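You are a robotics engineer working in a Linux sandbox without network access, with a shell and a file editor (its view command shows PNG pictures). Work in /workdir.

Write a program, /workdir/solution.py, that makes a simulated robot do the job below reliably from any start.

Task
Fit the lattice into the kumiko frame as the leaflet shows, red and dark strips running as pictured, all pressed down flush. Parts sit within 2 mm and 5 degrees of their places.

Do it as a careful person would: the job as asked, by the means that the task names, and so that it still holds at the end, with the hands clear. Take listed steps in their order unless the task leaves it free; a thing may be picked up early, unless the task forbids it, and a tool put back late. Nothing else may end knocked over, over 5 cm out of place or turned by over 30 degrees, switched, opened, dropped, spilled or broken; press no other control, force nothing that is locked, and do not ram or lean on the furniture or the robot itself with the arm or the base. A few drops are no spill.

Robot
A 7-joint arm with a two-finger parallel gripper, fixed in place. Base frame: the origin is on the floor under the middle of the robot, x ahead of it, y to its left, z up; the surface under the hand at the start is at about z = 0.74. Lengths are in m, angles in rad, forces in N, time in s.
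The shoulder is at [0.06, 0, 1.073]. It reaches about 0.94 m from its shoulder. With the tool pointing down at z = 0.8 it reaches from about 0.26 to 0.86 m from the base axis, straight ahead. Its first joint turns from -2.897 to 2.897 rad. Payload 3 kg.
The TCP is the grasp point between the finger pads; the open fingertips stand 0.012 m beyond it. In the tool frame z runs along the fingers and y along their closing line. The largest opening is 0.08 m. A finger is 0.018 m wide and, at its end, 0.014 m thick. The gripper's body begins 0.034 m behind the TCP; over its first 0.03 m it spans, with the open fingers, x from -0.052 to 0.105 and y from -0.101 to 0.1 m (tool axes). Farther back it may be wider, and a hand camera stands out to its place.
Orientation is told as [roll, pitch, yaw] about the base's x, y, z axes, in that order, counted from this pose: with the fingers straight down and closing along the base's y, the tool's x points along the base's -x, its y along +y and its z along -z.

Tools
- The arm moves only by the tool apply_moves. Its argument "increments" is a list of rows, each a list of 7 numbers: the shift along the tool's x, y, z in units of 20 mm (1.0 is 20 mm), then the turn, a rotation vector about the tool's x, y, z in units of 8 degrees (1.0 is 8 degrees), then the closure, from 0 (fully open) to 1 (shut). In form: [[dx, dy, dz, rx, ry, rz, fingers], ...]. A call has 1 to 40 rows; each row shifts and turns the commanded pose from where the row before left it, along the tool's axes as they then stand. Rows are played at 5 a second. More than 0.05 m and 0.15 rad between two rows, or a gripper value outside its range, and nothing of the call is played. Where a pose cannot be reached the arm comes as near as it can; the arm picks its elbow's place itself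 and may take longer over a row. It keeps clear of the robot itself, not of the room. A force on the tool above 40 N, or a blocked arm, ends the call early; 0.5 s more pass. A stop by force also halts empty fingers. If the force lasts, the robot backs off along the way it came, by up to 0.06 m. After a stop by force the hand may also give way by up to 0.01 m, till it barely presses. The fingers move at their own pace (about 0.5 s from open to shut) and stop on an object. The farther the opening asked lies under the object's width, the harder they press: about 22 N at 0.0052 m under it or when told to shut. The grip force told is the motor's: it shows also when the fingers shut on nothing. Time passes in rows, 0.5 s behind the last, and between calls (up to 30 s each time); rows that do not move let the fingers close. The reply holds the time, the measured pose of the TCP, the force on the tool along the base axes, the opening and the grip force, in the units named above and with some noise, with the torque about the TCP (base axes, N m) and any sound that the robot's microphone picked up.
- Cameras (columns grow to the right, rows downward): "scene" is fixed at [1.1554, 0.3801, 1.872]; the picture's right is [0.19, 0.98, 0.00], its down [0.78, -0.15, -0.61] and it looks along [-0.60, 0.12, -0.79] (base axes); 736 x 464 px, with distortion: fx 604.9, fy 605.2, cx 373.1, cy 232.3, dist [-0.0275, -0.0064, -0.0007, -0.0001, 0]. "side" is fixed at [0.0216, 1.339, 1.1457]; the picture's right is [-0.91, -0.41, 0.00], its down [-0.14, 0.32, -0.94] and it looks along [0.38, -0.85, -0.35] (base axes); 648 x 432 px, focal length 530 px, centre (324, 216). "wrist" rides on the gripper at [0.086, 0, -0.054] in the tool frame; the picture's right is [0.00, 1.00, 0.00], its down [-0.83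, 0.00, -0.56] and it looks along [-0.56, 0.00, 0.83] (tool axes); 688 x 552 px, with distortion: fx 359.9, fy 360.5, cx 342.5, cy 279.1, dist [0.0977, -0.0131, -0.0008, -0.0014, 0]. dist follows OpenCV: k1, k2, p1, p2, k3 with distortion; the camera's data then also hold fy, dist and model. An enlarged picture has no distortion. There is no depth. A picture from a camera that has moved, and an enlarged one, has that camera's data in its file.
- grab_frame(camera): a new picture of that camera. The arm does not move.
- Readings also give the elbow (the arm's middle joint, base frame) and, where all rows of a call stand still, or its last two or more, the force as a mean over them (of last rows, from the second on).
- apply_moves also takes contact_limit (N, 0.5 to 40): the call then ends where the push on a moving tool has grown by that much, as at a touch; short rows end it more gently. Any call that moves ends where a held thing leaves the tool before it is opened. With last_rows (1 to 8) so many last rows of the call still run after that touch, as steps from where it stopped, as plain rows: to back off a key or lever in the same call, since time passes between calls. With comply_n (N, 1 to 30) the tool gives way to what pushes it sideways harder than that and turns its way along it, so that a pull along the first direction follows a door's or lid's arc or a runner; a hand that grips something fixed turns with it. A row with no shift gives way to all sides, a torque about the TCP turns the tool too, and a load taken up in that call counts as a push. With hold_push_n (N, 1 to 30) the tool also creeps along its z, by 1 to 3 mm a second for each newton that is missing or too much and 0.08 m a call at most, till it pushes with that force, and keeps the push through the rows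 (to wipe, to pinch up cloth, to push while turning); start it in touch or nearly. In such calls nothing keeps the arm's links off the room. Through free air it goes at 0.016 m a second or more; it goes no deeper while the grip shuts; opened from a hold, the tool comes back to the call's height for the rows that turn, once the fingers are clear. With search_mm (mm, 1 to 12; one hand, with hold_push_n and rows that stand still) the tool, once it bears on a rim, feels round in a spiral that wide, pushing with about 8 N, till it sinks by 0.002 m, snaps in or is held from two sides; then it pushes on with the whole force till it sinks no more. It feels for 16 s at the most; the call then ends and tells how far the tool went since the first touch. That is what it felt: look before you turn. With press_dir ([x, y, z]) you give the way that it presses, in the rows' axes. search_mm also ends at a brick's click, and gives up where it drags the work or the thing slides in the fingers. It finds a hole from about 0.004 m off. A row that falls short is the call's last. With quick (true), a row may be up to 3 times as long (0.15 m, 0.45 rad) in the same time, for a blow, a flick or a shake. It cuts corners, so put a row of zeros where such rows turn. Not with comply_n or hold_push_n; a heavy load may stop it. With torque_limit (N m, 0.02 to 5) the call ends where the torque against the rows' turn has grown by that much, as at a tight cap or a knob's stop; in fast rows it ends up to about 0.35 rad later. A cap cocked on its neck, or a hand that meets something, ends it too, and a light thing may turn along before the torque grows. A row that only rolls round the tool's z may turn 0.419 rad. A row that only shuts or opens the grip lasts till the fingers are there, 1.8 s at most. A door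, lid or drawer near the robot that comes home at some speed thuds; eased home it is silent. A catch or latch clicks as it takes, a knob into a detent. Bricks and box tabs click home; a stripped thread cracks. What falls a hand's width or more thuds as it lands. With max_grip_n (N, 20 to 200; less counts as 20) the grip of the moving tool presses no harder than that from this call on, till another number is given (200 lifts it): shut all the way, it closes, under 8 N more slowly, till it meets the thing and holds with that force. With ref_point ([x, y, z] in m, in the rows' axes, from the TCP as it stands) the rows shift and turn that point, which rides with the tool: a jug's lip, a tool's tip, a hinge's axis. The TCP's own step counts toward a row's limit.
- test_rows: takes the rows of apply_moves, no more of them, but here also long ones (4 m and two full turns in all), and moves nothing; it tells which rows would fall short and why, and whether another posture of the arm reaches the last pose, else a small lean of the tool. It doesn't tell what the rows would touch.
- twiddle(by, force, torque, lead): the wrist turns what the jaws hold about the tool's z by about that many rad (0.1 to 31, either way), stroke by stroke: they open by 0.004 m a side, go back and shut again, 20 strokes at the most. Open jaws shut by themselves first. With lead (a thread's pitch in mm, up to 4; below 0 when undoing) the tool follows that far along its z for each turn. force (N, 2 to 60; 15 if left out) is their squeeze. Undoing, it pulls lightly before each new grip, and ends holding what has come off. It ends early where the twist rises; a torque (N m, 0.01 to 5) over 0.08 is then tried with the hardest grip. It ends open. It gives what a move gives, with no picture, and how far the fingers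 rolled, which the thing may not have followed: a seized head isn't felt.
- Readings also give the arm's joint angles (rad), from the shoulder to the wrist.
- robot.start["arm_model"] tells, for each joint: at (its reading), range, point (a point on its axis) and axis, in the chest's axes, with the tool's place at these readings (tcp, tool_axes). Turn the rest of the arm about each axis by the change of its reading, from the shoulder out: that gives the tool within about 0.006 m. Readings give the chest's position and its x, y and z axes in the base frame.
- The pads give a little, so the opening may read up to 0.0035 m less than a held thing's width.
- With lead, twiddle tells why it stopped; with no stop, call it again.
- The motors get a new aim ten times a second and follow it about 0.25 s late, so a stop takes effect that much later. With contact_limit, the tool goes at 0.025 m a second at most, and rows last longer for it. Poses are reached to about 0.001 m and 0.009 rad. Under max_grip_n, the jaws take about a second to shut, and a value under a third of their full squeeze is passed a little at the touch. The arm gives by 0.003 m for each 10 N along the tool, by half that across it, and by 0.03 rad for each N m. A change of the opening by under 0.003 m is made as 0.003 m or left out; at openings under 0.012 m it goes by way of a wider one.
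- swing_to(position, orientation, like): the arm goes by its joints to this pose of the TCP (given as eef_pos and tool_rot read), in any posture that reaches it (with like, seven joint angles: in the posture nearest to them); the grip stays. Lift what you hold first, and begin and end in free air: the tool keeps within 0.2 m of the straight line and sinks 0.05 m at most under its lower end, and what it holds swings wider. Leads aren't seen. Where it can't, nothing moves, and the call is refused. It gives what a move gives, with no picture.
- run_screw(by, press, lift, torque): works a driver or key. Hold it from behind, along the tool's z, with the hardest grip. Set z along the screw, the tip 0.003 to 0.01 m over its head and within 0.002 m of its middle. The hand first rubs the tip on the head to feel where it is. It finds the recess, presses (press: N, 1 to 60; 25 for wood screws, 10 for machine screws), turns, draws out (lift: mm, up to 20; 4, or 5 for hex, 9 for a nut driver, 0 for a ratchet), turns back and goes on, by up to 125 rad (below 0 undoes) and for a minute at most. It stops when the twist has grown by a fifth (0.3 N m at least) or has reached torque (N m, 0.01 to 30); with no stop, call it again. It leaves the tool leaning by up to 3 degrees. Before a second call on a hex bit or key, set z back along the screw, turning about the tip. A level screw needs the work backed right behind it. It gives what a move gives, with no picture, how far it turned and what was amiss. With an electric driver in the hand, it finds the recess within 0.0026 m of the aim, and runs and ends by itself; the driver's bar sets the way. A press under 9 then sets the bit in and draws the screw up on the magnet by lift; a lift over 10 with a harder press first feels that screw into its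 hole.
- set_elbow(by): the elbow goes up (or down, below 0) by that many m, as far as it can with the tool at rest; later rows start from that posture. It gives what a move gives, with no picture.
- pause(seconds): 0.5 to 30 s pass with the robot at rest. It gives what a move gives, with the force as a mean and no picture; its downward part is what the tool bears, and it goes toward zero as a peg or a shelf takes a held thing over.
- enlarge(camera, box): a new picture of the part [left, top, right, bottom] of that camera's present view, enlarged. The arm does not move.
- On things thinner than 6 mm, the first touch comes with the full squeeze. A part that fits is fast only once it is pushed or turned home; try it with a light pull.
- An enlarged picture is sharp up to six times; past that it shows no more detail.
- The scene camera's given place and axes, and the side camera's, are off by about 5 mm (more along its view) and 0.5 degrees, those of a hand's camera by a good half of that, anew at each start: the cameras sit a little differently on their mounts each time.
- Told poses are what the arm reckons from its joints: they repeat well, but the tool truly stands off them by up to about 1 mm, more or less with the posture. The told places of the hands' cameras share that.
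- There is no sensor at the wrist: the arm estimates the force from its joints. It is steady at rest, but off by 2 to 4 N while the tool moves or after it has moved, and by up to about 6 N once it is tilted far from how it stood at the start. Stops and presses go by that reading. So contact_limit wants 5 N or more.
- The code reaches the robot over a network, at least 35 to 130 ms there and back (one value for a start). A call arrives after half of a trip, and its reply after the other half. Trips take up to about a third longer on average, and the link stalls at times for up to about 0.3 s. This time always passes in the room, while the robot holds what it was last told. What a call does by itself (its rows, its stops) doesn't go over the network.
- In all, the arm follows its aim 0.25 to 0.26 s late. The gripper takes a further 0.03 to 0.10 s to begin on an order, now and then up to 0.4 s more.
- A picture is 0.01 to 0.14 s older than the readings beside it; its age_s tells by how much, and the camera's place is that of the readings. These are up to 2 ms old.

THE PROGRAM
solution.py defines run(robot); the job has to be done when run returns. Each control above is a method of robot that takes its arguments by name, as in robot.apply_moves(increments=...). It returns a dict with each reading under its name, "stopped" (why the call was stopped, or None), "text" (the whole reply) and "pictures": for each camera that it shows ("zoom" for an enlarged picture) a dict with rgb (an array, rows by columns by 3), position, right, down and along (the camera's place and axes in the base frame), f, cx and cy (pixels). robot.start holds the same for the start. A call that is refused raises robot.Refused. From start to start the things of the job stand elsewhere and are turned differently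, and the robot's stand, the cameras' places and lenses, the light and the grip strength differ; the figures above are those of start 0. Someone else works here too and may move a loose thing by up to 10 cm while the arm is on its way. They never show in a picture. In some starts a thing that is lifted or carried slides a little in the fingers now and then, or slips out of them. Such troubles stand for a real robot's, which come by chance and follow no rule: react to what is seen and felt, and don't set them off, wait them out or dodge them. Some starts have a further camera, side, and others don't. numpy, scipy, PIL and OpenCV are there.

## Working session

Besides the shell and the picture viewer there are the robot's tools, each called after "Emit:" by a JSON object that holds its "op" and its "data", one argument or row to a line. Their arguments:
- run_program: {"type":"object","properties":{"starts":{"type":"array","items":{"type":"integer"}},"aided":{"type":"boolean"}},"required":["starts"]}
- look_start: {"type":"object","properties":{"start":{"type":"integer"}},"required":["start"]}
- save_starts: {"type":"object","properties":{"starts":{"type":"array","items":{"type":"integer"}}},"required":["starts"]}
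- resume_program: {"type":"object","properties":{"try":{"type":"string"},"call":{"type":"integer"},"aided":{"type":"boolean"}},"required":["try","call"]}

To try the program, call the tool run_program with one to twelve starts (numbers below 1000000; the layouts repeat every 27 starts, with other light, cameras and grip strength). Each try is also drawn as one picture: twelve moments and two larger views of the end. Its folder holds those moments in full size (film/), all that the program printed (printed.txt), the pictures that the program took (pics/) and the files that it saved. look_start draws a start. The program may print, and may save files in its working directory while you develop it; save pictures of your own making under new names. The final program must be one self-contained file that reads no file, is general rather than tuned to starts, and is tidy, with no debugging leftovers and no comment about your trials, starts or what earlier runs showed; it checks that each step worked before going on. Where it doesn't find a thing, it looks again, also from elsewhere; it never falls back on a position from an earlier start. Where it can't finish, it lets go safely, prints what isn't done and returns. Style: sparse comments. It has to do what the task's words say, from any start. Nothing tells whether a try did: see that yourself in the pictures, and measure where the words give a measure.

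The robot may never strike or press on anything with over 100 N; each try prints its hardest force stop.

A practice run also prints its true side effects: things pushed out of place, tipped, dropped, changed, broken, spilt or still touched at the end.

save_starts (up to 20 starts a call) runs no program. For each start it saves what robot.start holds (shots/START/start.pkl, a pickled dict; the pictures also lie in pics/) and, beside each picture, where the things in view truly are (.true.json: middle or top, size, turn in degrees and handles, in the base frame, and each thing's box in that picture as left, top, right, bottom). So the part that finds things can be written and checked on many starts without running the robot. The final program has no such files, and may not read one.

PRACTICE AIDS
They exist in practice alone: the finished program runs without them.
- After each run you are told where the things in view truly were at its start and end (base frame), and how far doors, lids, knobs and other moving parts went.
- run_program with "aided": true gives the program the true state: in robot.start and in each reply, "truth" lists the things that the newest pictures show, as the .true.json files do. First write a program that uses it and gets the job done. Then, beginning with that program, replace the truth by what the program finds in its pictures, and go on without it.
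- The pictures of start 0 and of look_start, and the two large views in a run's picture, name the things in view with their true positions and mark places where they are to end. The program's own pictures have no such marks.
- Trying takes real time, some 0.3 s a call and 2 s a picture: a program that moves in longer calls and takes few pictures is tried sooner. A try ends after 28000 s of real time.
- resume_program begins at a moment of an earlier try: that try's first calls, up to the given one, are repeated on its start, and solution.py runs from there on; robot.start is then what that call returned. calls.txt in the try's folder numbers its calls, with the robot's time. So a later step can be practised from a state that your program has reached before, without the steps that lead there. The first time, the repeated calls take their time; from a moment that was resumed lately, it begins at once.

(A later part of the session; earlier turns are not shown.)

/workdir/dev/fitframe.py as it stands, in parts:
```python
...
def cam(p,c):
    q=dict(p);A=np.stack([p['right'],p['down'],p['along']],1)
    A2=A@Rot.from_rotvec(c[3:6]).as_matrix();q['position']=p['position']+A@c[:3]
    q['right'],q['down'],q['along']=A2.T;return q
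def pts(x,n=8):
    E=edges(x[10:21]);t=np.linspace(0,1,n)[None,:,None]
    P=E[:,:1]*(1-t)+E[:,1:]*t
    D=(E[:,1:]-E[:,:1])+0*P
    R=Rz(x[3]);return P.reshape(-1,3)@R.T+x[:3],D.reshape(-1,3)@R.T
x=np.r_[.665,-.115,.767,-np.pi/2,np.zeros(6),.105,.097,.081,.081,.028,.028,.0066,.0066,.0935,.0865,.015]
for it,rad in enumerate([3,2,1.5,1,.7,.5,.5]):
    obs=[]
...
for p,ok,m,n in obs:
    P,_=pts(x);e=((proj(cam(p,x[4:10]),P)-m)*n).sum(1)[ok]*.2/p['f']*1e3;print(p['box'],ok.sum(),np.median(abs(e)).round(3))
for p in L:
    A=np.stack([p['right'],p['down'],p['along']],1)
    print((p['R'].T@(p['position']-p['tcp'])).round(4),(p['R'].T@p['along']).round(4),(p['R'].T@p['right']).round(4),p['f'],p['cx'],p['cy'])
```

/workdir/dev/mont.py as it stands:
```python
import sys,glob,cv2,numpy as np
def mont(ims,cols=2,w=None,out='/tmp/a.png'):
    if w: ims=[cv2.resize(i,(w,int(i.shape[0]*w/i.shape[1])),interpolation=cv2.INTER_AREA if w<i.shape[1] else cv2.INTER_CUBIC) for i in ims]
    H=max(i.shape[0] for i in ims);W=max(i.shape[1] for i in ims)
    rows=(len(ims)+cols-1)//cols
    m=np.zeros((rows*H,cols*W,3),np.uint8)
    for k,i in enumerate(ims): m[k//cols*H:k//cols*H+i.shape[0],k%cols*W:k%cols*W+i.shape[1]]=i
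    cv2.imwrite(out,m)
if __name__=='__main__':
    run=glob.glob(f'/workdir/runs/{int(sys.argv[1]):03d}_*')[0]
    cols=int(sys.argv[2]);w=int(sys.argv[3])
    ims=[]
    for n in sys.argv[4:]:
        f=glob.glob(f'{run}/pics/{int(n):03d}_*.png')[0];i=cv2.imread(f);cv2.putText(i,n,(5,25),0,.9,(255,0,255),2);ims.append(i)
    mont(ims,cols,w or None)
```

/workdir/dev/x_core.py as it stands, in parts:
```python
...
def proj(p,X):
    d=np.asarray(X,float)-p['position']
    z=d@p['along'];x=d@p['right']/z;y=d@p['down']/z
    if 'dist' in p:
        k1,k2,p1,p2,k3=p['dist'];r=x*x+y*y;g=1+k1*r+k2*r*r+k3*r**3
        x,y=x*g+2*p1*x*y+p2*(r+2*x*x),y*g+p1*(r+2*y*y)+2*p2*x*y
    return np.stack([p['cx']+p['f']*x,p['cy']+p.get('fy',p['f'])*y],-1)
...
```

```bash
cd /workdir/dev; python3 - <<'E'
s=open('fitframe.py').read()
s=s.replace("x=np.r_[.665,-.115,.767,-np.pi/2,np.zeros(6),","x=np.r_[.665,-.115,.767,-np.pi/2,.002,-.003,-.004,0,0,0,")
s=s.replace("for it,rad in enumerate([3,2,1.5,1,.7,.5,.5]):","""def score(c):
    x2=x.copy();x2[4:7]=c;P,D=pts(x2);t=0
    for p,F in FF:
        q=cam(p,x2[4:10]);u=proj(q,P).astype(np.float32);t+=cv2.remap(F,u[None,:,0],u[None,:,1],cv2.INTER_LINEAR).sum()
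    return t
FF=[]
for p in L:
    if p['box'] is None:
        g=cv2.GaussianBlur(p['rgb'][...,0].astype(np.float32),(0,0),1.2);FF.append((p,np.minimum(np.hypot(cv2.Sobel(g,-1,1,0),cv2.Sobel(g,-1,0,1)),100)))
g=np.arange(-8,8.1,1)*1e-3
c=max(((a,b,c) for a in g for b in g for c in g),key=score);print(c);x[4:7]=c
np.set_printoptions(suppress=True,linewidth=200)
for it,rad in enumerate([1.5,1.2,1,1,.7,.5,.5]):""")
s=s[:s.index("for p in L:\n    A=np.stack")]+"pickle.dump(x,open('/tmp/cal19.pkl','wb'))\n"
s=s.replace("print(p['box'],","print(p['box'] is None,")
open('fitframe.py','w').write(s)
E
python3 fitframe.py
```

```text
(np.float64(-0.002), np.float64(-0.004), np.float64(0.003))
[  665.71  -116.     766.68 -1575.09    -1.98    -3.13     4.26     1.82    -3.57     6.29   105.      97.      81.      81.      28.      28.       6.6      6.6     93.5     86.5     15.  ] 0.14306313181692132
[  665.75  -116.     766.72 -1574.08    -2.1     -3.05     4.25     2.      -3.08     5.48   105.      97.      81.      81.16    28.      28.       6.6      6.6     93.5     86.29    15.  ] 0.11662714841980541
[  665.74  -116.03   766.67 -1575.63    -1.91    -2.97     4.29     2.68    -4.26     6.95   105.      97.      81.      81.16    28.      28.       6.6      6.6     93.5     86.29    15.  ] 0.13254173135950903
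[  665.73  -116.01   766.65 -1575.82    -1.84    -3.16     4.66     1.85    -4.48     7.11   104.77    96.78    80.98    81.02    27.96    28.01     6.53     6.52    93.17    86.14    15.  ] 0.12706315013735742
[  665.73  -116.01   766.66 -1576.14    -1.82    -3.2      4.73     1.66    -4.59     7.41   104.71    96.73    80.96    80.99    27.95    28.01     6.51     6.5     93.13    86.11    15.  ] 0.11585559411219301
[  665.72  -116.01   766.62 -1575.78    -1.86    -3.27     4.84     1.33    -4.35     7.03   104.68    96.7     80.91    80.94    27.94    28.       6.51     6.51    93.1     86.06    15.  ] 0.11431206901562
[  665.72  -116.     766.62 -1575.84    -1.85    -3.28     5.03     1.27    -4.35     7.13   104.59    96.6     80.84    80.88    27.92    27.98     6.49     6.51    93.02    85.98    15.  ] 0.11247079106441642
True 320 0.095
False 63 0.109
False 49 0.105
False 49 0.131
False 63 0.304
True 319 0.147
False 32 0.065
True 320 0.126
False 73 0.123
True 315 0.088
False 73 0.236
```

```bash
cd /workdir/dev
cat > m1_base.py <<'E'
"""Fits the kumiko lattice into its frame.

Kit axes: origin in the middle of the frame's top, u along the long bars, v toward the leaflet.
Part axes: x along the part, y through its thickness, z up as it sits in the finished panel.
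"""
import itertools
from collections import namedtuple

import cv2
import numpy as np
from scipy.spatial.transform import Rotation

MM = 1e-3
DEG = np.pi / 180
X, Y, Z = np.eye(3)

Kind = namedtuple("Kind", "name colour length thick point notches notch_side count")
LONG = Kind("long bar", "pale", 186 * MM, 6 * MM, 0, (-28 * MM, 28 * MM), 1, 2)
SHORT = Kind("short bar", "pale", 172 * MM, 6 * MM, 0, (-28 * MM, 28 * MM), -1, 2)
RED = Kind("red strip", "red", 70 * MM, 5 * MM, 2.5 * MM, (0,), 1, 5)
DARK = Kind("dark strip", "dark", 70 * MM, 5 * MM, 2.5 * MM, (0,), -1, 5)
KINDS = (LONG, SHORT, RED, DARK)
HEIGHT = 15 * MM
PLAY = 0.25 * MM

FRAME_HALF = np.array([105, 97]) * MM
OPENING_HALF = 81 * MM
BAR_AT = 28 * MM
MAT_HALF = np.array([400, 160]) * MM
MAT_SHIFT = 10 * MM
MAT_Z = -18 * MM
TABLE_Z = -27 * MM
ROUGH_TOP = 0.74 - TABLE_Z
LEAFLET_HALF = 210 * MM
LEAFLET_SLOPE = 306 * MM
LEAFLET_LEAN = 30 * DEG


class Trouble(Exception):
    """A step did not work out."""


def turn(vector):
    return Rotation.from_rotvec(vector).as_matrix()


def turn_of(matrix):
    return Rotation.from_matrix(matrix).as_rotvec()


def unit(v):
    return v / np.linalg.norm(v, axis=-1, keepdims=True)


def wrap(angle):
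    return (angle + np.pi) % (2 * np.pi) - np.pi


class Pose:
    def __init__(self, p=(0, 0, 0), R=None):
        self.p = np.array(p, float)
        self.R = np.eye(3) if R is None else R

    def __matmul__(self, other):
        return Pose(self.p + self.R @ other.p, self.R @ other.R)

    def inverse(self):
        return Pose(-self.R.T @ self.p, self.R.T)

    def out(self, points):
        return np.asarray(points) @ self.R.T + self.p

    def into(self, points):
        return (np.asarray(points) - self.p) @ self.R

    def shifted(self, by):
        return Pose(self.p + by, self.R)

    def nudged(self, step):
        """Shifted by step[:3] and turned by step[3:], both in its own axes."""
        return self @ Pose(step[:3], turn(step[3:6]))

    @property
    def yaw(self):
        return np.arctan2(self.R[1, 0], self.R[0, 0])


def level(p, yaw):
    return Pose(p, turn(Z * yaw))


E
cat > m2_view.py <<'E'
class View:
    """A picture with its camera; mount is the correction to the camera's told place."""

    def __init__(self, picture, mount=None):
        self.rgb = np.ascontiguousarray(picture["rgb"])
        self.size = np.array(self.rgb.shape[1::-1])
        axes = np.stack([picture["right"], picture["down"], picture["along"]], 1)
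        self.told = Pose(picture["position"], Rotation.from_matrix(axes).as_matrix())
        self.pose = self.told if mount is None else self.told.nudged(mount)
        self.f = np.array([picture["f"], picture.get("fy", picture["f"])])
        self.centre = np.array([picture["cx"], picture["cy"]])
        self.dist = picture.get("dist")
        self.smooth = cv2.GaussianBlur(self.rgb.astype(np.float32), (0, 0), 0.7)
        self.maps = {}

    def project(self, points, pose=None):
        local = (pose or self.pose).into(points)
        xy = local[..., :2] / np.maximum(local[..., 2:], 1e-3)
        xy = np.clip(xy, -2, 2)
        if self.dist is not None:
            k1, k2, p1, p2, k3 = self.dist
            x, y = xy[..., 0], xy[..., 1]
            r = np.minimum(x * x + y * y, 2.5)
            gain = 1 + r * (k1 + r * (k2 + r * k3))
            xy = np.stack([x * gain + 2 * p1 * x * y + p2 * (r + 2 * x * x),
                           y * gain + p1 * (r + 2 * y * y) + 2 * p2 * x * y], -1)
        return xy * self.f + self.centre

    def shows(self, pixels, border=2):
        return np.all((pixels >= border) & (pixels <= self.size - 1 - border), -1)

    def pixel_size(self, points):
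        return self.pose.into(points)[..., 2] / self.f[0]


def sample(image, pixels):
    shape = pixels.shape[:-1]
    grid = pixels.reshape(-1, shape[-1], 2).astype(np.float32)
    values = cv2.remap(image, grid, None, cv2.INTER_LINEAR, borderMode=cv2.BORDER_REPLICATE)
    return values.reshape(shape + image.shape[2:])


def plane_grid(pose, us, vs):
    u, v = np.meshgrid(us, vs)
    return pose.out(np.stack([u, v, 0 * u], -1))


def hues(rgb):
    """Log ratios red/green and green/blue, and log brightness."""
    r, g, b = np.moveaxis(np.log(rgb + 4.0), -1, 0)
    return np.stack([r - g, g - b, g], -1)


def find_kit(view, around, half):
    """Rough pose of the frame, known by white paper in oak on the green mat; None if not in view."""
    cell = 3 * MM
    steps = np.arange(-half, half, cell)
    grid = plane_grid(Pose([around[0], around[1], ROUGH_TOP - 8 * MM]), steps, steps)
    pixels = view.project(grid)
    seen = view.shows(pixels)
    rg, gb, light = np.moveaxis(hues(sample(view.smooth, pixels)), -1, 0)
    green = seen & (rg < -0.17) & (gb > 0)
    white = seen & (light > np.log(130)) & (rg > -0.15) & (rg + gb < 0.33)
    oak = seen & (rg > 0.05) & (rg + gb > 0.45)
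    reach = np.arange(-0.41, 0.411, cell)
    x, y = np.meshgrid(reach, reach)
    best, found = 0, None
    for yaw in np.arange(0, 180, 3) * DEG:
        u = x * np.cos(yaw) + y * np.sin(yaw)
        v = y * np.cos(yaw) - x * np.sin(yaw)
        box = lambda a, b: (abs(u) < a) & (abs(v) < b)
        zones = ((white, box(0.072, 0.072)), (oak, box(*FRAME_HALF) & ~box(0.083, 0.083)),
                 (green, box(0.15, 0.14) & ~box(0.118, 0.11)), (green, box(*MAT_HALF) & ~box(0.15, 1)))
        shares = [cv2.filter2D(mask.astype(np.float32), -1, zone.astype(np.float32) / zone.sum(),
                               borderType=cv2.BORDER_CONSTANT) for mask, zone in zones]
        score = np.prod(shares[:3], 0) * (0.3 + shares[3])
        at = np.unravel_index(score.argmax(), score.shape)
        if score[at] > best:
            best, found = score[at], level([*grid[at][:2], ROUGH_TOP], yaw)
    return found, best


E
cat > dv.py <<'E'
import sys,glob,json,pickle,os,re,time
import numpy as np,cv2
np.set_printoptions(suppress=True,linewidth=200,precision=3)
sys.path.insert(0,'/workdir/dev')
from mont import mont
def load(g):
    for f in sorted(glob.glob('/workdir/dev/m[0-9]_*.py')): exec(compile(open(f).read(),f,'exec'),g)
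def start(s): return pickle.load(open(f'/workdir/shots/{s}/start.pkl','rb'))
def truth(s):
    T={}
    for f in glob.glob(f'/workdir/shots/{s%27}/pics/*.true.json'):
        for t in json.load(open(f))['things']: T[(t['name'],tuple(t['centre']))]=t
    return list(T.values())
def rundir(n): return glob.glob(f'/workdir/runs/{n:03d}_*')[0]
def pic(run,n,cam='*'):
    f=glob.glob(f'{rundir(run)}/pics/{n:03d}_{cam}.png')[0]
    p=json.load(open(f[:-3]+'json'));p['rgb']=cv2.imread(f)[:,:,::-1].copy();return p
E
cat > /tmp/b.py <<'E'
from dv import *
load(globals())
for s in range(27):
    t0=time.time();k,sc=find_kit(View(start(s)['pictures']['scene']),(.5,.1),.75)
    fr=[t for t in truth(s) if 'frame' in t['name']]
    print(s,k.p,round(k.yaw/DEG),round(sc,2),[(t['centre'],t['yaw']) for t in fr],round(time.time()-t0,1))
E
PYTHONPATH=. python3 /tmp/b.py
```

```text
Traceback (most recent call last):
  File "/tmp/b.py", line 1, in <module>
    from dv import *
  File "/workdir/dev/dv.py", line 2, in <module>
    import numpy as np,cv2
ModuleNotFoundError: No module named 'cv2'
```

```bash
cd /workdir; ls; ls dev; cat dev/m1_base.py; cat dev/m2_view.py; cat dev/dv.py; cat /tmp/b.py
```

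```text
dev
pics
runs
shots
solution.py
start0
dv.py
e1.py
e2.py
e3.py
e4.py
fitframe.py
m1_base.py
m2_view.py
mont.py
x_core.py
"""Fits the kumiko lattice into its frame.

Kit axes: origin in the middle of the frame's top, u along the long bars, v toward the leaflet.
Part axes: x along the part, y through its thickness, z up as it sits in the finished panel.
"""
import itertools
from collections import namedtuple

import cv2
import numpy as np
from scipy.spatial.transform import Rotation

MM = 1e-3
DEG = np.pi / 180
X, Y, Z = np.eye(3)

Kind = namedtuple("Kind", "name colour length thick point notches notch_side count")
LONG = Kind("long bar", "pale", 186 * MM, 6 * MM, 0, (-28 * MM, 28 * MM), 1, 2)
SHORT = Kind("short bar", "pale", 172 * MM, 6 * MM, 0, (-28 * MM, 28 * MM), -1, 2)
RED = Kind("red strip", "red", 70 * MM, 5 * MM, 2.5 * MM, (0,), 1, 5)
DARK = Kind("dark strip", "dark", 70 * MM, 5 * MM, 2.5 * MM, (0,), -1, 5)
KINDS = (LONG, SHORT, RED, DARK)
HEIGHT = 15 * MM
PLAY = 0.25 * MM

FRAME_HALF = np.array([105, 97]) * MM
OPENING_HALF = 81 * MM
BAR_AT = 28 * MM
MAT_HALF = np.array([400, 160]) * MM
MAT_SHIFT = 10 * MM
MAT_Z = -18 * MM
TABLE_Z = -27 * MM
ROUGH_TOP = 0.74 - TABLE_Z
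LEAFLET_HALF = 210 * MM
LEAFLET_SLOPE = 306 * MM
LEAFLET_LEAN = 30 * DEG


class Trouble(Exception):
    """A step did not work out."""


def turn(vector):
    return Rotation.from_rotvec(vector).as_matrix()


def turn_of(matrix):
    return Rotation.from_matrix(matrix).as_rotvec()


def unit(v):
    return v / np.linalg.norm(v, axis=-1, keepdims=True)


def wrap(angle):
    return (angle + np.pi) % (2 * np.pi) - np.pi


class Pose:
    def __init__(self, p=(0, 0, 0), R=None):
        self.p = np.array(p, float)
        self.R = np.eye(3) if R is None else R

    def __matmul__(self, other):
        return Pose(self.p + self.R @ other.p, self.R @ other.R)

    def inverse(self):
        return Pose(-self.R.T @ self.p, self.R.T)

    def out(self, points):
        return np.asarray(points) @ self.R.T + self.p

    def into(self, points):
        return (np.asarray(points) - self.p) @ self.R

    def shifted(self, by):
        return Pose(self.p + by, self.R)

    def nudged(self, step):
        """Shifted by step[:3] and turned by step[3:], both in its own axes."""
        return self @ Pose(step[:3], turn(step[3:6]))

    @property
    def yaw(self):
        return np.arctan2(self.R[1, 0], self.R[0, 0])


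def level(p, yaw):
    return Pose(p, turn(Z * yaw))


class View:
    """A picture with its camera; mount is the correction to the camera's told place."""

    def __init__(self, picture, mount=None):
        self.rgb = np.ascontiguousarray(picture["rgb"])
        self.size = np.array(self.rgb.shape[1::-1])
        axes = np.stack([picture["right"], picture["down"], picture["along"]], 1)
        self.told = Pose(picture["position"], Rotation.from_matrix(axes).as_matrix())
        self.pose = self.told if mount is None else self.told.nudged(mount)
        self.f = np.array([picture["f"], picture.get("fy", picture["f"])])
        self.centre = np.array([picture["cx"], picture["cy"]])
        self.dist = picture.get("dist")
        self.smooth = cv2.GaussianBlur(self.rgb.astype(np.float32), (0, 0), 0.7)
        self.maps = {}

    def project(self, points, pose=None):
        local = (pose or self.pose).into(points)
        xy = local[..., :2] / np.maximum(local[..., 2:], 1e-3)
        xy = np.clip(xy, -2, 2)
        if self.dist is not None:
            k1, k2, p1, p2, k3 = self.dist
            x, y = xy[..., 0], xy[..., 1]
            r = np.minimum(x * x + y * y, 2.5)
            gain = 1 + r * (k1 + r * (k2 + r * k3))
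            xy = np.stack([x * gain + 2 * p1 * x * y + p2 * (r + 2 * x * x),
                           y * gain + p1 * (r + 2 * y * y) + 2 * p2 * x * y], -1)
        return xy * self.f + self.centre

    def shows(self, pixels, border=2):
        return np.all((pixels >= border) & (pixels <= self.size - 1 - border), -1)

    def pixel_size(self, points):
        return self.pose.into(points)[..., 2] / self.f[0]


def sample(image, pixels):
    shape = pixels.shape[:-1]
    grid = pixels.reshape(-1, shape[-1], 2).astype(np.float32)
    values = cv2.remap(image, grid, None, cv2.INTER_LINEAR, borderMode=cv2.BORDER_REPLICATE)
    return values.reshape(shape + image.shape[2:])


def plane_grid(pose, us, vs):
    u, v = np.meshgrid(us, vs)
    return pose.out(np.stack([u, v, 0 * u], -1))


def hues(rgb):
    """Log ratios red/green and green/blue, and log brightness."""
    r, g, b = np.moveaxis(np.log(rgb + 4.0), -1, 0)
    return np.stack([r - g, g - b, g], -1)


def find_kit(view, around, half):
    """Rough pose of the frame, known by white paper in oak on the green mat; None if not in view."""
    cell = 3 * MM
    steps = np.arange(-half, half, cell)
    grid = plane_grid(Pose([around[0], around[1], ROUGH_TOP - 8 * MM]), steps, steps)
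    pixels = view.project(grid)
    seen = view.shows(pixels)
    rg, gb, light = np.moveaxis(hues(sample(view.smooth, pixels)), -1, 0)
    green = seen & (rg < -0.17) & (gb > 0)
    white = seen & (light > np.log(130)) & (rg > -0.15) & (rg + gb < 0.33)
    oak = seen & (rg > 0.05) & (rg + gb > 0.45)
    reach = np.arange(-0.41, 0.411, cell)
    x, y = np.meshgrid(reach, reach)
    best, found = 0, None
    for yaw in np.arange(0, 180, 3) * DEG:
        u = x * np.cos(yaw) + y * np.sin(yaw)
        v = y * np.cos(yaw) - x * np.sin(yaw)
        box = lambda a, b: (abs(u) < a) & (abs(v) < b)
        zones = ((white, box(0.072, 0.072)), (oak, box(*FRAME_HALF) & ~box(0.083, 0.083)),
                 (green, box(0.15, 0.14) & ~box(0.118, 0.11)), (green, box(*MAT_HALF) & ~box(0.15, 1)))
        shares = [cv2.filter2D(mask.astype(np.float32), -1, zone.astype(np.float32) / zone.sum(),
                               borderType=cv2.BORDER_CONSTANT) for mask, zone in zones]
        score = np.prod(shares[:3], 0) * (0.3 + shares[3])
        at = np.unravel_index(score.argmax(), score.shape)
        if score[at] > best:
            best, found = score[at], level([*grid[at][:2], ROUGH_TOP], yaw)
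    return found, best


import sys,glob,json,pickle,os,re,time
import numpy as np,cv2
np.set_printoptions(suppress=True,linewidth=200,precision=3)
sys.path.insert(0,'/workdir/dev')
from mont import mont
def load(g):
    for f in sorted(glob.glob('/workdir/dev/m[0-9]_*.py')): exec(compile(open(f).read(),f,'exec'),g)
def start(s): return pickle.load(open(f'/workdir/shots/{s}/start.pkl','rb'))
def truth(s):
    T={}
    for f in glob.glob(f'/workdir/shots/{s%27}/pics/*.true.json'):
        for t in json.load(open(f))['things']: T[(t['name'],tuple(t['centre']))]=t
    return list(T.values())
def rundir(n): return glob.glob(f'/workdir/runs/{n:03d}_*')[0]
def pic(run,n,cam='*'):
    f=glob.glob(f'{rundir(run)}/pics/{n:03d}_{cam}.png')[0]
    p=json.load(open(f[:-3]+'json'));p['rgb']=cv2.imread(f)[:,:,::-1].copy();return p
from dv import *
load(globals())
for s in range(27):
    t0=time.time();k,sc=find_kit(View(start(s)['pictures']['scene']),(.5,.1),.75)
    fr=[t for t in truth(s) if 'frame' in t['name']]
    print(s,k.p,round(k.yaw/DEG),round(sc,2),[(t['centre'],t['yaw']) for t in fr],round(time.time()-t0,1))
```

```bash
cd /workdir; cat dev/x_core.py; cat dev/fitframe.py; cat dev/mont.py; ls runs; ls runs/*/ | head -50
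```

```text
import numpy as np, cv2, pickle, time
from scipy.spatial.transform import Rotation as Rot
R0=np.diag([-1.,1.,-1.])
def Rz(a): return Rot.from_rotvec([0,0,a]).as_matrix()
def Ry(a): return Rot.from_rotvec([0,a,0]).as_matrix()
def Rx(a): return Rot.from_rotvec([a,0,0]).as_matrix()
def tool(yaw,pitch=0,roll=0): return Rz(yaw)@Ry(pitch)@Rx(roll)@R0
class Arm:
    def __init__(s,robot):
        s.r=robot; s.take(robot.start); s.g=1-s.gap/0.08; s.log=[]; s.P=s.p.copy(); s.Q=s.R.copy()
    def take(s,d):
        s.d=d; s.p=np.array(d['eef_pos'],float); s.R=Rot.from_euler('xyz',d['tool_rot']).as_matrix()@R0
        s.gap=d['finger_gap']; s.q=np.array(d['joint angles']); return d
    def rows(s,way,step=.04,ang=.13,still=0):
        out=[];p,R=s.P,s.Q
        for P,Q in way:
            P=np.array(P,float);rv=Rot.from_matrix(R.T@Q).as_rotvec()
            n=max(1,int(np.ceil(max(np.linalg.norm(P-p)/step,np.linalg.norm(rv)/ang))))
            for i in range(n):
                Ri=R@Rot.from_rotvec(rv*i/n).as_matrix()
                out.append([*(Ri.T@(P-p)/n/.02),*(rv/n/np.radians(8)),s.g])
            p,R=P,Q
        out+=[[0]*6+[s.g]]*still; s.P,s.Q=p,R
        return [[float(x) for x in r] for r in out]
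    def go(s,P,Q=None,step=.04,still=0,gap=None,show=True,**kw):
        if gap is not None: s.g=1-gap/.08
        Q=s.Q if Q is None else Q
        rows=s.rows([(P,Q)],step,still=still)
        for i in range(0,len(rows),40):
            d=s.take(s.r.apply_moves(increments=rows[i:i+40],**kw))
        if d['stopped']: s.P,s.Q=s.p.copy(),s.R.copy()
        if show: print('go err mm',np.round((s.p-P)*1e3,2),'rot',np.round(Rot.from_matrix(s.R@Q.T).as_rotvec(),4),'F',d['force'],'gap',s.gap,d['gripper_force'],d['stopped'],list(d.get('pictures',{})))
        return d
    def grip(s,gap,n=3,**kw):
        s.g=1-gap/.08
        d=s.take(s.r.apply_moves(increments=[[0]*6+[s.g]]*n,**kw)); print('grip',gap,s.gap,d['gripper_force'],d['force'],d['stopped']); return d
    def pic(s,cam='wrist',box=None,tag=''):
        if box is None: p=s.r.grab_frame(camera=cam)['pictures'][cam]
        else: p=s.r.enlarge(camera=cam,box=[int(b) for b in box])['pictures']['zoom']
        p=dict(p);p.update(tcp=s.p.copy(),R=s.R.copy(),q=s.q.copy(),gap=s.gap,tag=tag,cam=cam,box=box);s.log.append(p);return p
    def save(s): pickle.dump(s.log,open('log.pkl','wb'))
def proj(p,X):
    d=np.asarray(X,float)-p['position']
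    z=d@p['along'];x=d@p['right']/z;y=d@p['down']/z
    if 'dist' in p:
        k1,k2,p1,p2,k3=p['dist'];r=x*x+y*y;g=1+k1*r+k2*r*r+k3*r**3
        x,y=x*g+2*p1*x*y+p2*(r+2*x*x),y*g+p1*(r+2*y*y)+2*p2*x*y
    return np.stack([p['cx']+p['f']*x,p['cy']+p.get('fy',p['f'])*y],-1)
def zoom_at(a,cam,ref,X,w,tag=''):
    u,v=proj(ref,X);H,W=ref['rgb'].shape[:2];h=w*H/W
    u=np.clip(u,w,W-w);v=np.clip(v,h,H-h)
    return a.pic(cam,[u-w,v-h,u+w,v+h],tag)
import pickle,sys,numpy as np,cv2
from x_core import *
from scipy.optimize import least_squares
from scipy.ndimage import map_coordinates
L=pickle.load(open('../runs/004_start19/log.pkl','rb'))[:11]
def edges(g):
    a,b,ia,ib,s1,s2,w1,w2,d1,d2,h=g
    E=[]
    for sx in (-1,1):
        E.append([(sx*a,-b*.6,0),(sx*a,b*.6,0)]);E.append([(-a*.6,sx*b,0),(a*.6,sx*b,0)])
        for lo,hi in ((-.078,-.034),(-.022,.022),(.034,.078)):
            E.append([(sx*ia,lo,0),(sx*ia,hi,0)]);E.append([(lo,sx*ib,0),(hi,sx*ib,0)])
        for sy in (-1,1):
            for k in (-1,1):
                E.append([(sx*.082,sy*s1+k*w1/2,0),(sx*.092,sy*s1+k*w1/2,0)])
                E.append([(sy*s2+k*w2/2,sx*.082,0),(sy*s2+k*w2/2,sx*.085,0)])
            E.append([(sx*d1,sy*s1-.002,0),(sx*d1,sy*s1+.002,0)])
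            E.append([(sy*s2-.002,sx*d2,0),(sy*s2+.002,sx*d2,0)])
    return np.array(E)
def cam(p,c):
    q=dict(p);A=np.stack([p['right'],p['down'],p['along']],1)
    A2=A@Rot.from_rotvec(c[3:6]).as_matrix();q['position']=p['position']+A@c[:3]
    q['right'],q['down'],q['along']=A2.T;return q
def pts(x,n=8):
    E=edges(x[10:21]);t=np.linspace(0,1,n)[None,:,None]
    P=E[:,:1]*(1-t)+E[:,1:]*t
    D=(E[:,1:]-E[:,:1])+0*P
    R=Rz(x[3]);return P.reshape(-1,3)@R.T+x[:3],D.reshape(-1,3)@R.T
x=np.r_[.665,-.115,.767,-np.pi/2,.002,-.003,-.004,0,0,0,.105,.097,.081,.081,.028,.028,.0066,.0066,.0935,.0865,.015]
def score(c):
    x2=x.copy();x2[4:7]=c;P,D=pts(x2);t=0
    for p,F in FF:
        q=cam(p,x2[4:10]);u=proj(q,P).astype(np.float32);t+=cv2.remap(F,u[None,:,0],u[None,:,1],cv2.INTER_LINEAR).sum()
    return t
FF=[]
for p in L:
    if p['box'] is None:
        g=cv2.GaussianBlur(p['rgb'][...,0].astype(np.float32),(0,0),1.2);FF.append((p,np.minimum(np.hypot(cv2.Sobel(g,-1,1,0),cv2.Sobel(g,-1,0,1)),100)))
g=np.arange(-8,8.1,1)*1e-3
c=max(((a,b,c) for a in g for b in g for c in g),key=score);print(c);x[4:7]=c
np.set_printoptions(suppress=True,linewidth=200)
for it,rad in enumerate([1.5,1.2,1,1,.7,.5,.5]):
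    obs=[]
    for k,p in enumerate(L):
        if it<2 and p['box'] is not None: continue
        q=cam(p,x[4:10]);P,D=pts(x);u=proj(q,P);d=proj(q,P+D*1e-2)-u;d/=np.linalg.norm(d,axis=1)[:,None];n=np.c_[-d[:,1],d[:,0]]
        r=max(2,rad*1e-3*p['f']/.2);s=np.linspace(-r,r,41)
        im=cv2.GaussianBlur(p['rgb'].astype(np.float32),(0,0),.8)
        U=(u[:,None]+s[None,:,None]*n[:,None]).astype(np.float32)
        f=lambda U:cv2.remap(im,U[...,0],U[...,1],cv2.INTER_CUBIC)
        G=np.linalg.norm(f(U+.7*n[:,None].astype(np.float32))-f(U-.7*n[:,None].astype(np.float32)),axis=2)
        j=G.argmax(1);ok=(j>0)&(j<40)&(G.max(1)>12)&(u[:,0]>5)&(u[:,0]<im.shape[1]-5)&(u[:,1]>5)&(u[:,1]<im.shape[0]-5)
        obs.append((p,ok,u+s[j][:,None]*n,n))
    def res(x):
        P,_=pts(x);out=[]
        for p,ok,m,n in obs: out.append((((proj(cam(p,x[4:10]),P)-m)*n).sum(1))[ok]*.2/p['f']*1e3)
        return np.r_[np.concatenate(out),(x[10:21]-x0[10:21])*(1e5 if it<3 else 10),x[4:7]*30,x[7:10]*15]
    x0=x.copy();r=least_squares(res,x,loss='cauchy',f_scale=max(.1,rad/6),x_scale=1e-3);x=r.x
    print(np.round(x*1e3,2),np.median(abs(r.fun)))
for p,ok,m,n in obs:
    P,_=pts(x);e=((proj(cam(p,x[4:10]),P)-m)*n).sum(1)[ok]*.2/p['f']*1e3;print(p['box'] is None,ok.sum(),np.median(abs(e)).round(3))
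pickle.dump(x,open('/tmp/cal19.pkl','wb'))
import sys,glob,cv2,numpy as np
def mont(ims,cols=2,w=None,out='/tmp/a.png'):
    if w: ims=[cv2.resize(i,(w,int(i.shape[0]*w/i.shape[1])),interpolation=cv2.INTER_AREA if w<i.shape[1] else cv2.INTER_CUBIC) for i in ims]
    H=max(i.shape[0] for i in ims);W=max(i.shape[1] for i in ims)
    rows=(len(ims)+cols-1)//cols
    m=np.zeros((rows*H,cols*W,3),np.uint8)
    for k,i in enumerate(ims): m[k//cols*H:k//cols*H+i.shape[0],k%cols*W:k%cols*W+i.shape[1]]=i
    cv2.imwrite(out,m)
if __name__=='__main__':
    run=glob.glob(f'/workdir/runs/{int(sys.argv[1]):03d}_*')[0]
    cols=int(sys.argv[2]);w=int(sys.argv[3])
    ims=[]
    for n in sys.argv[4:]:
        f=glob.glob(f'{run}/pics/{int(n):03d}_*.png')[0];i=cv2.imread(f);cv2.putText(i,n,(5,25),0,.9,(255,0,255),2);ims.append(i)
    mont(ims,cols,w or None)
003_start12
004_start19
005_start19
006_start19
007_start19
008_start19
runs/003_start12/:
calls.txt
film
film.png
pics
printed.txt
solution.py

runs/004_start19/:
calls.txt
film
film.png
log.pkl
pics
printed.txt
solution.py

runs/005_start19/:
calls.txt
film
film.png
log.pkl
pics
printed.txt
solution.py

runs/006_start19/:
calls.txt
film
film.png
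pics
printed.txt
solution.py

runs/007_start19/:
calls.txt
film
film.png
log.pkl
pics
printed.txt
solution.py

runs/008_start19/:
calls.txt
film
film.png
log.pkl
pics
printed.txt
```

View /workdir/start0/pics/000_scene.png

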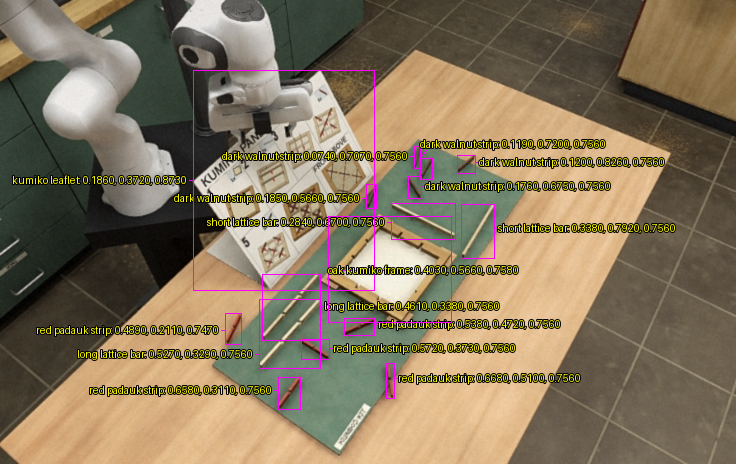

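```bash
cd /workdir/dev; cp /tmp/b.py t_kit.py; python3 t_kit.py
```

```text
0 [0.41  0.562 0.767] 135 0.68 [([0.403, 0.566, 0.758], 135.0)] 3.4
1 [0.482 0.487 0.767] 135 0.94 [([0.474, 0.495, 0.758], 135.0)] 3.2
2 [0.563 0.433 0.767] 135 0.88 [([0.544, 0.424, 0.758], 135.0)] 3.2
3 [0.545 0.436 0.767] 135 0.91 [] 3.1
4 [ 0.659 -0.056  0.767] 90 0.82 [([0.665, -0.065, 0.758], -90.0)] 3.1
5 [ 0.704 -0.059  0.767] 90 0.9 [] 3.1
6 [ 0.716 -0.02   0.767] 90 0.97 [] 3.1
7 [0.557 0.424 0.767] 135 0.98 [] 3.1
8 [ 0.725 -0.131  0.767] 90 0.87 [([0.715, -0.115, 0.758], -90.0)] 3.2
9 [0.467 0.502 0.767] 135 0.51 [] 3.2
10 [ 0.668 -0.065  0.767] 90 0.91 [([0.665, -0.065, 0.758], -90.0)] 3.1
11 [ 0.665 -0.029  0.767] 90 0.92 [] 3.1
12 [0.548 0.421 0.767] 135 0.94 [([0.544, 0.424, 0.758], 135.0)] 3.2
13 [0.485 0.49  0.767] 135 0.88 [] 3.2
14 [ 0.671 -0.113  0.767] 90 0.84 [([0.665, -0.115, 0.758], -90.0)] 3.3
15 [0.482 0.502 0.767] 135 0.85 [([0.474, 0.495, 0.758], 135.0)] 3.5
16 [ 0.719 -0.062  0.767] 90 0.92 [([0.715, -0.065, 0.758], -90.0)] 3.6
17 [ 0.668 -0.119  0.767] 90 0.88 [([0.665, -0.115, 0.758], -90.0)] 3.4
18 [0.545 0.421 0.767] 135 0.91 [] 3.4
19 [ 0.674 -0.119  0.767] 90 0.89 [([0.665, -0.115, 0.758], -90.0)] 3.4
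20 [ 0.677 -0.068  0.767] 90 1.02 [([0.665, -0.065, 0.758], -90.0)] 3.3
21 [ 0.674 -0.071  0.767] 90 0.73 [([0.665, -0.065, 0.758], -90.0)] 3.4
22 [ 0.647 -0.119  0.767] 90 0.82 [([0.665, -0.115, 0.758], -90.0)] 3.3
23 [0.479 0.49  0.767] 135 0.91 [([0.474, 0.495, 0.758], 135.0)] 3.4
24 [ 0.677 -0.116  0.767] 90 0.8 [([0.665, -0.115, 0.758], -90.0)] 3.5
25 [ 0.671 -0.11   0.767] 90 0.87 [([0.665, -0.115, 0.758], -90.0)] 3.7
26 [0.476 0.499 0.767] 135 0.9 [] 3.5
```

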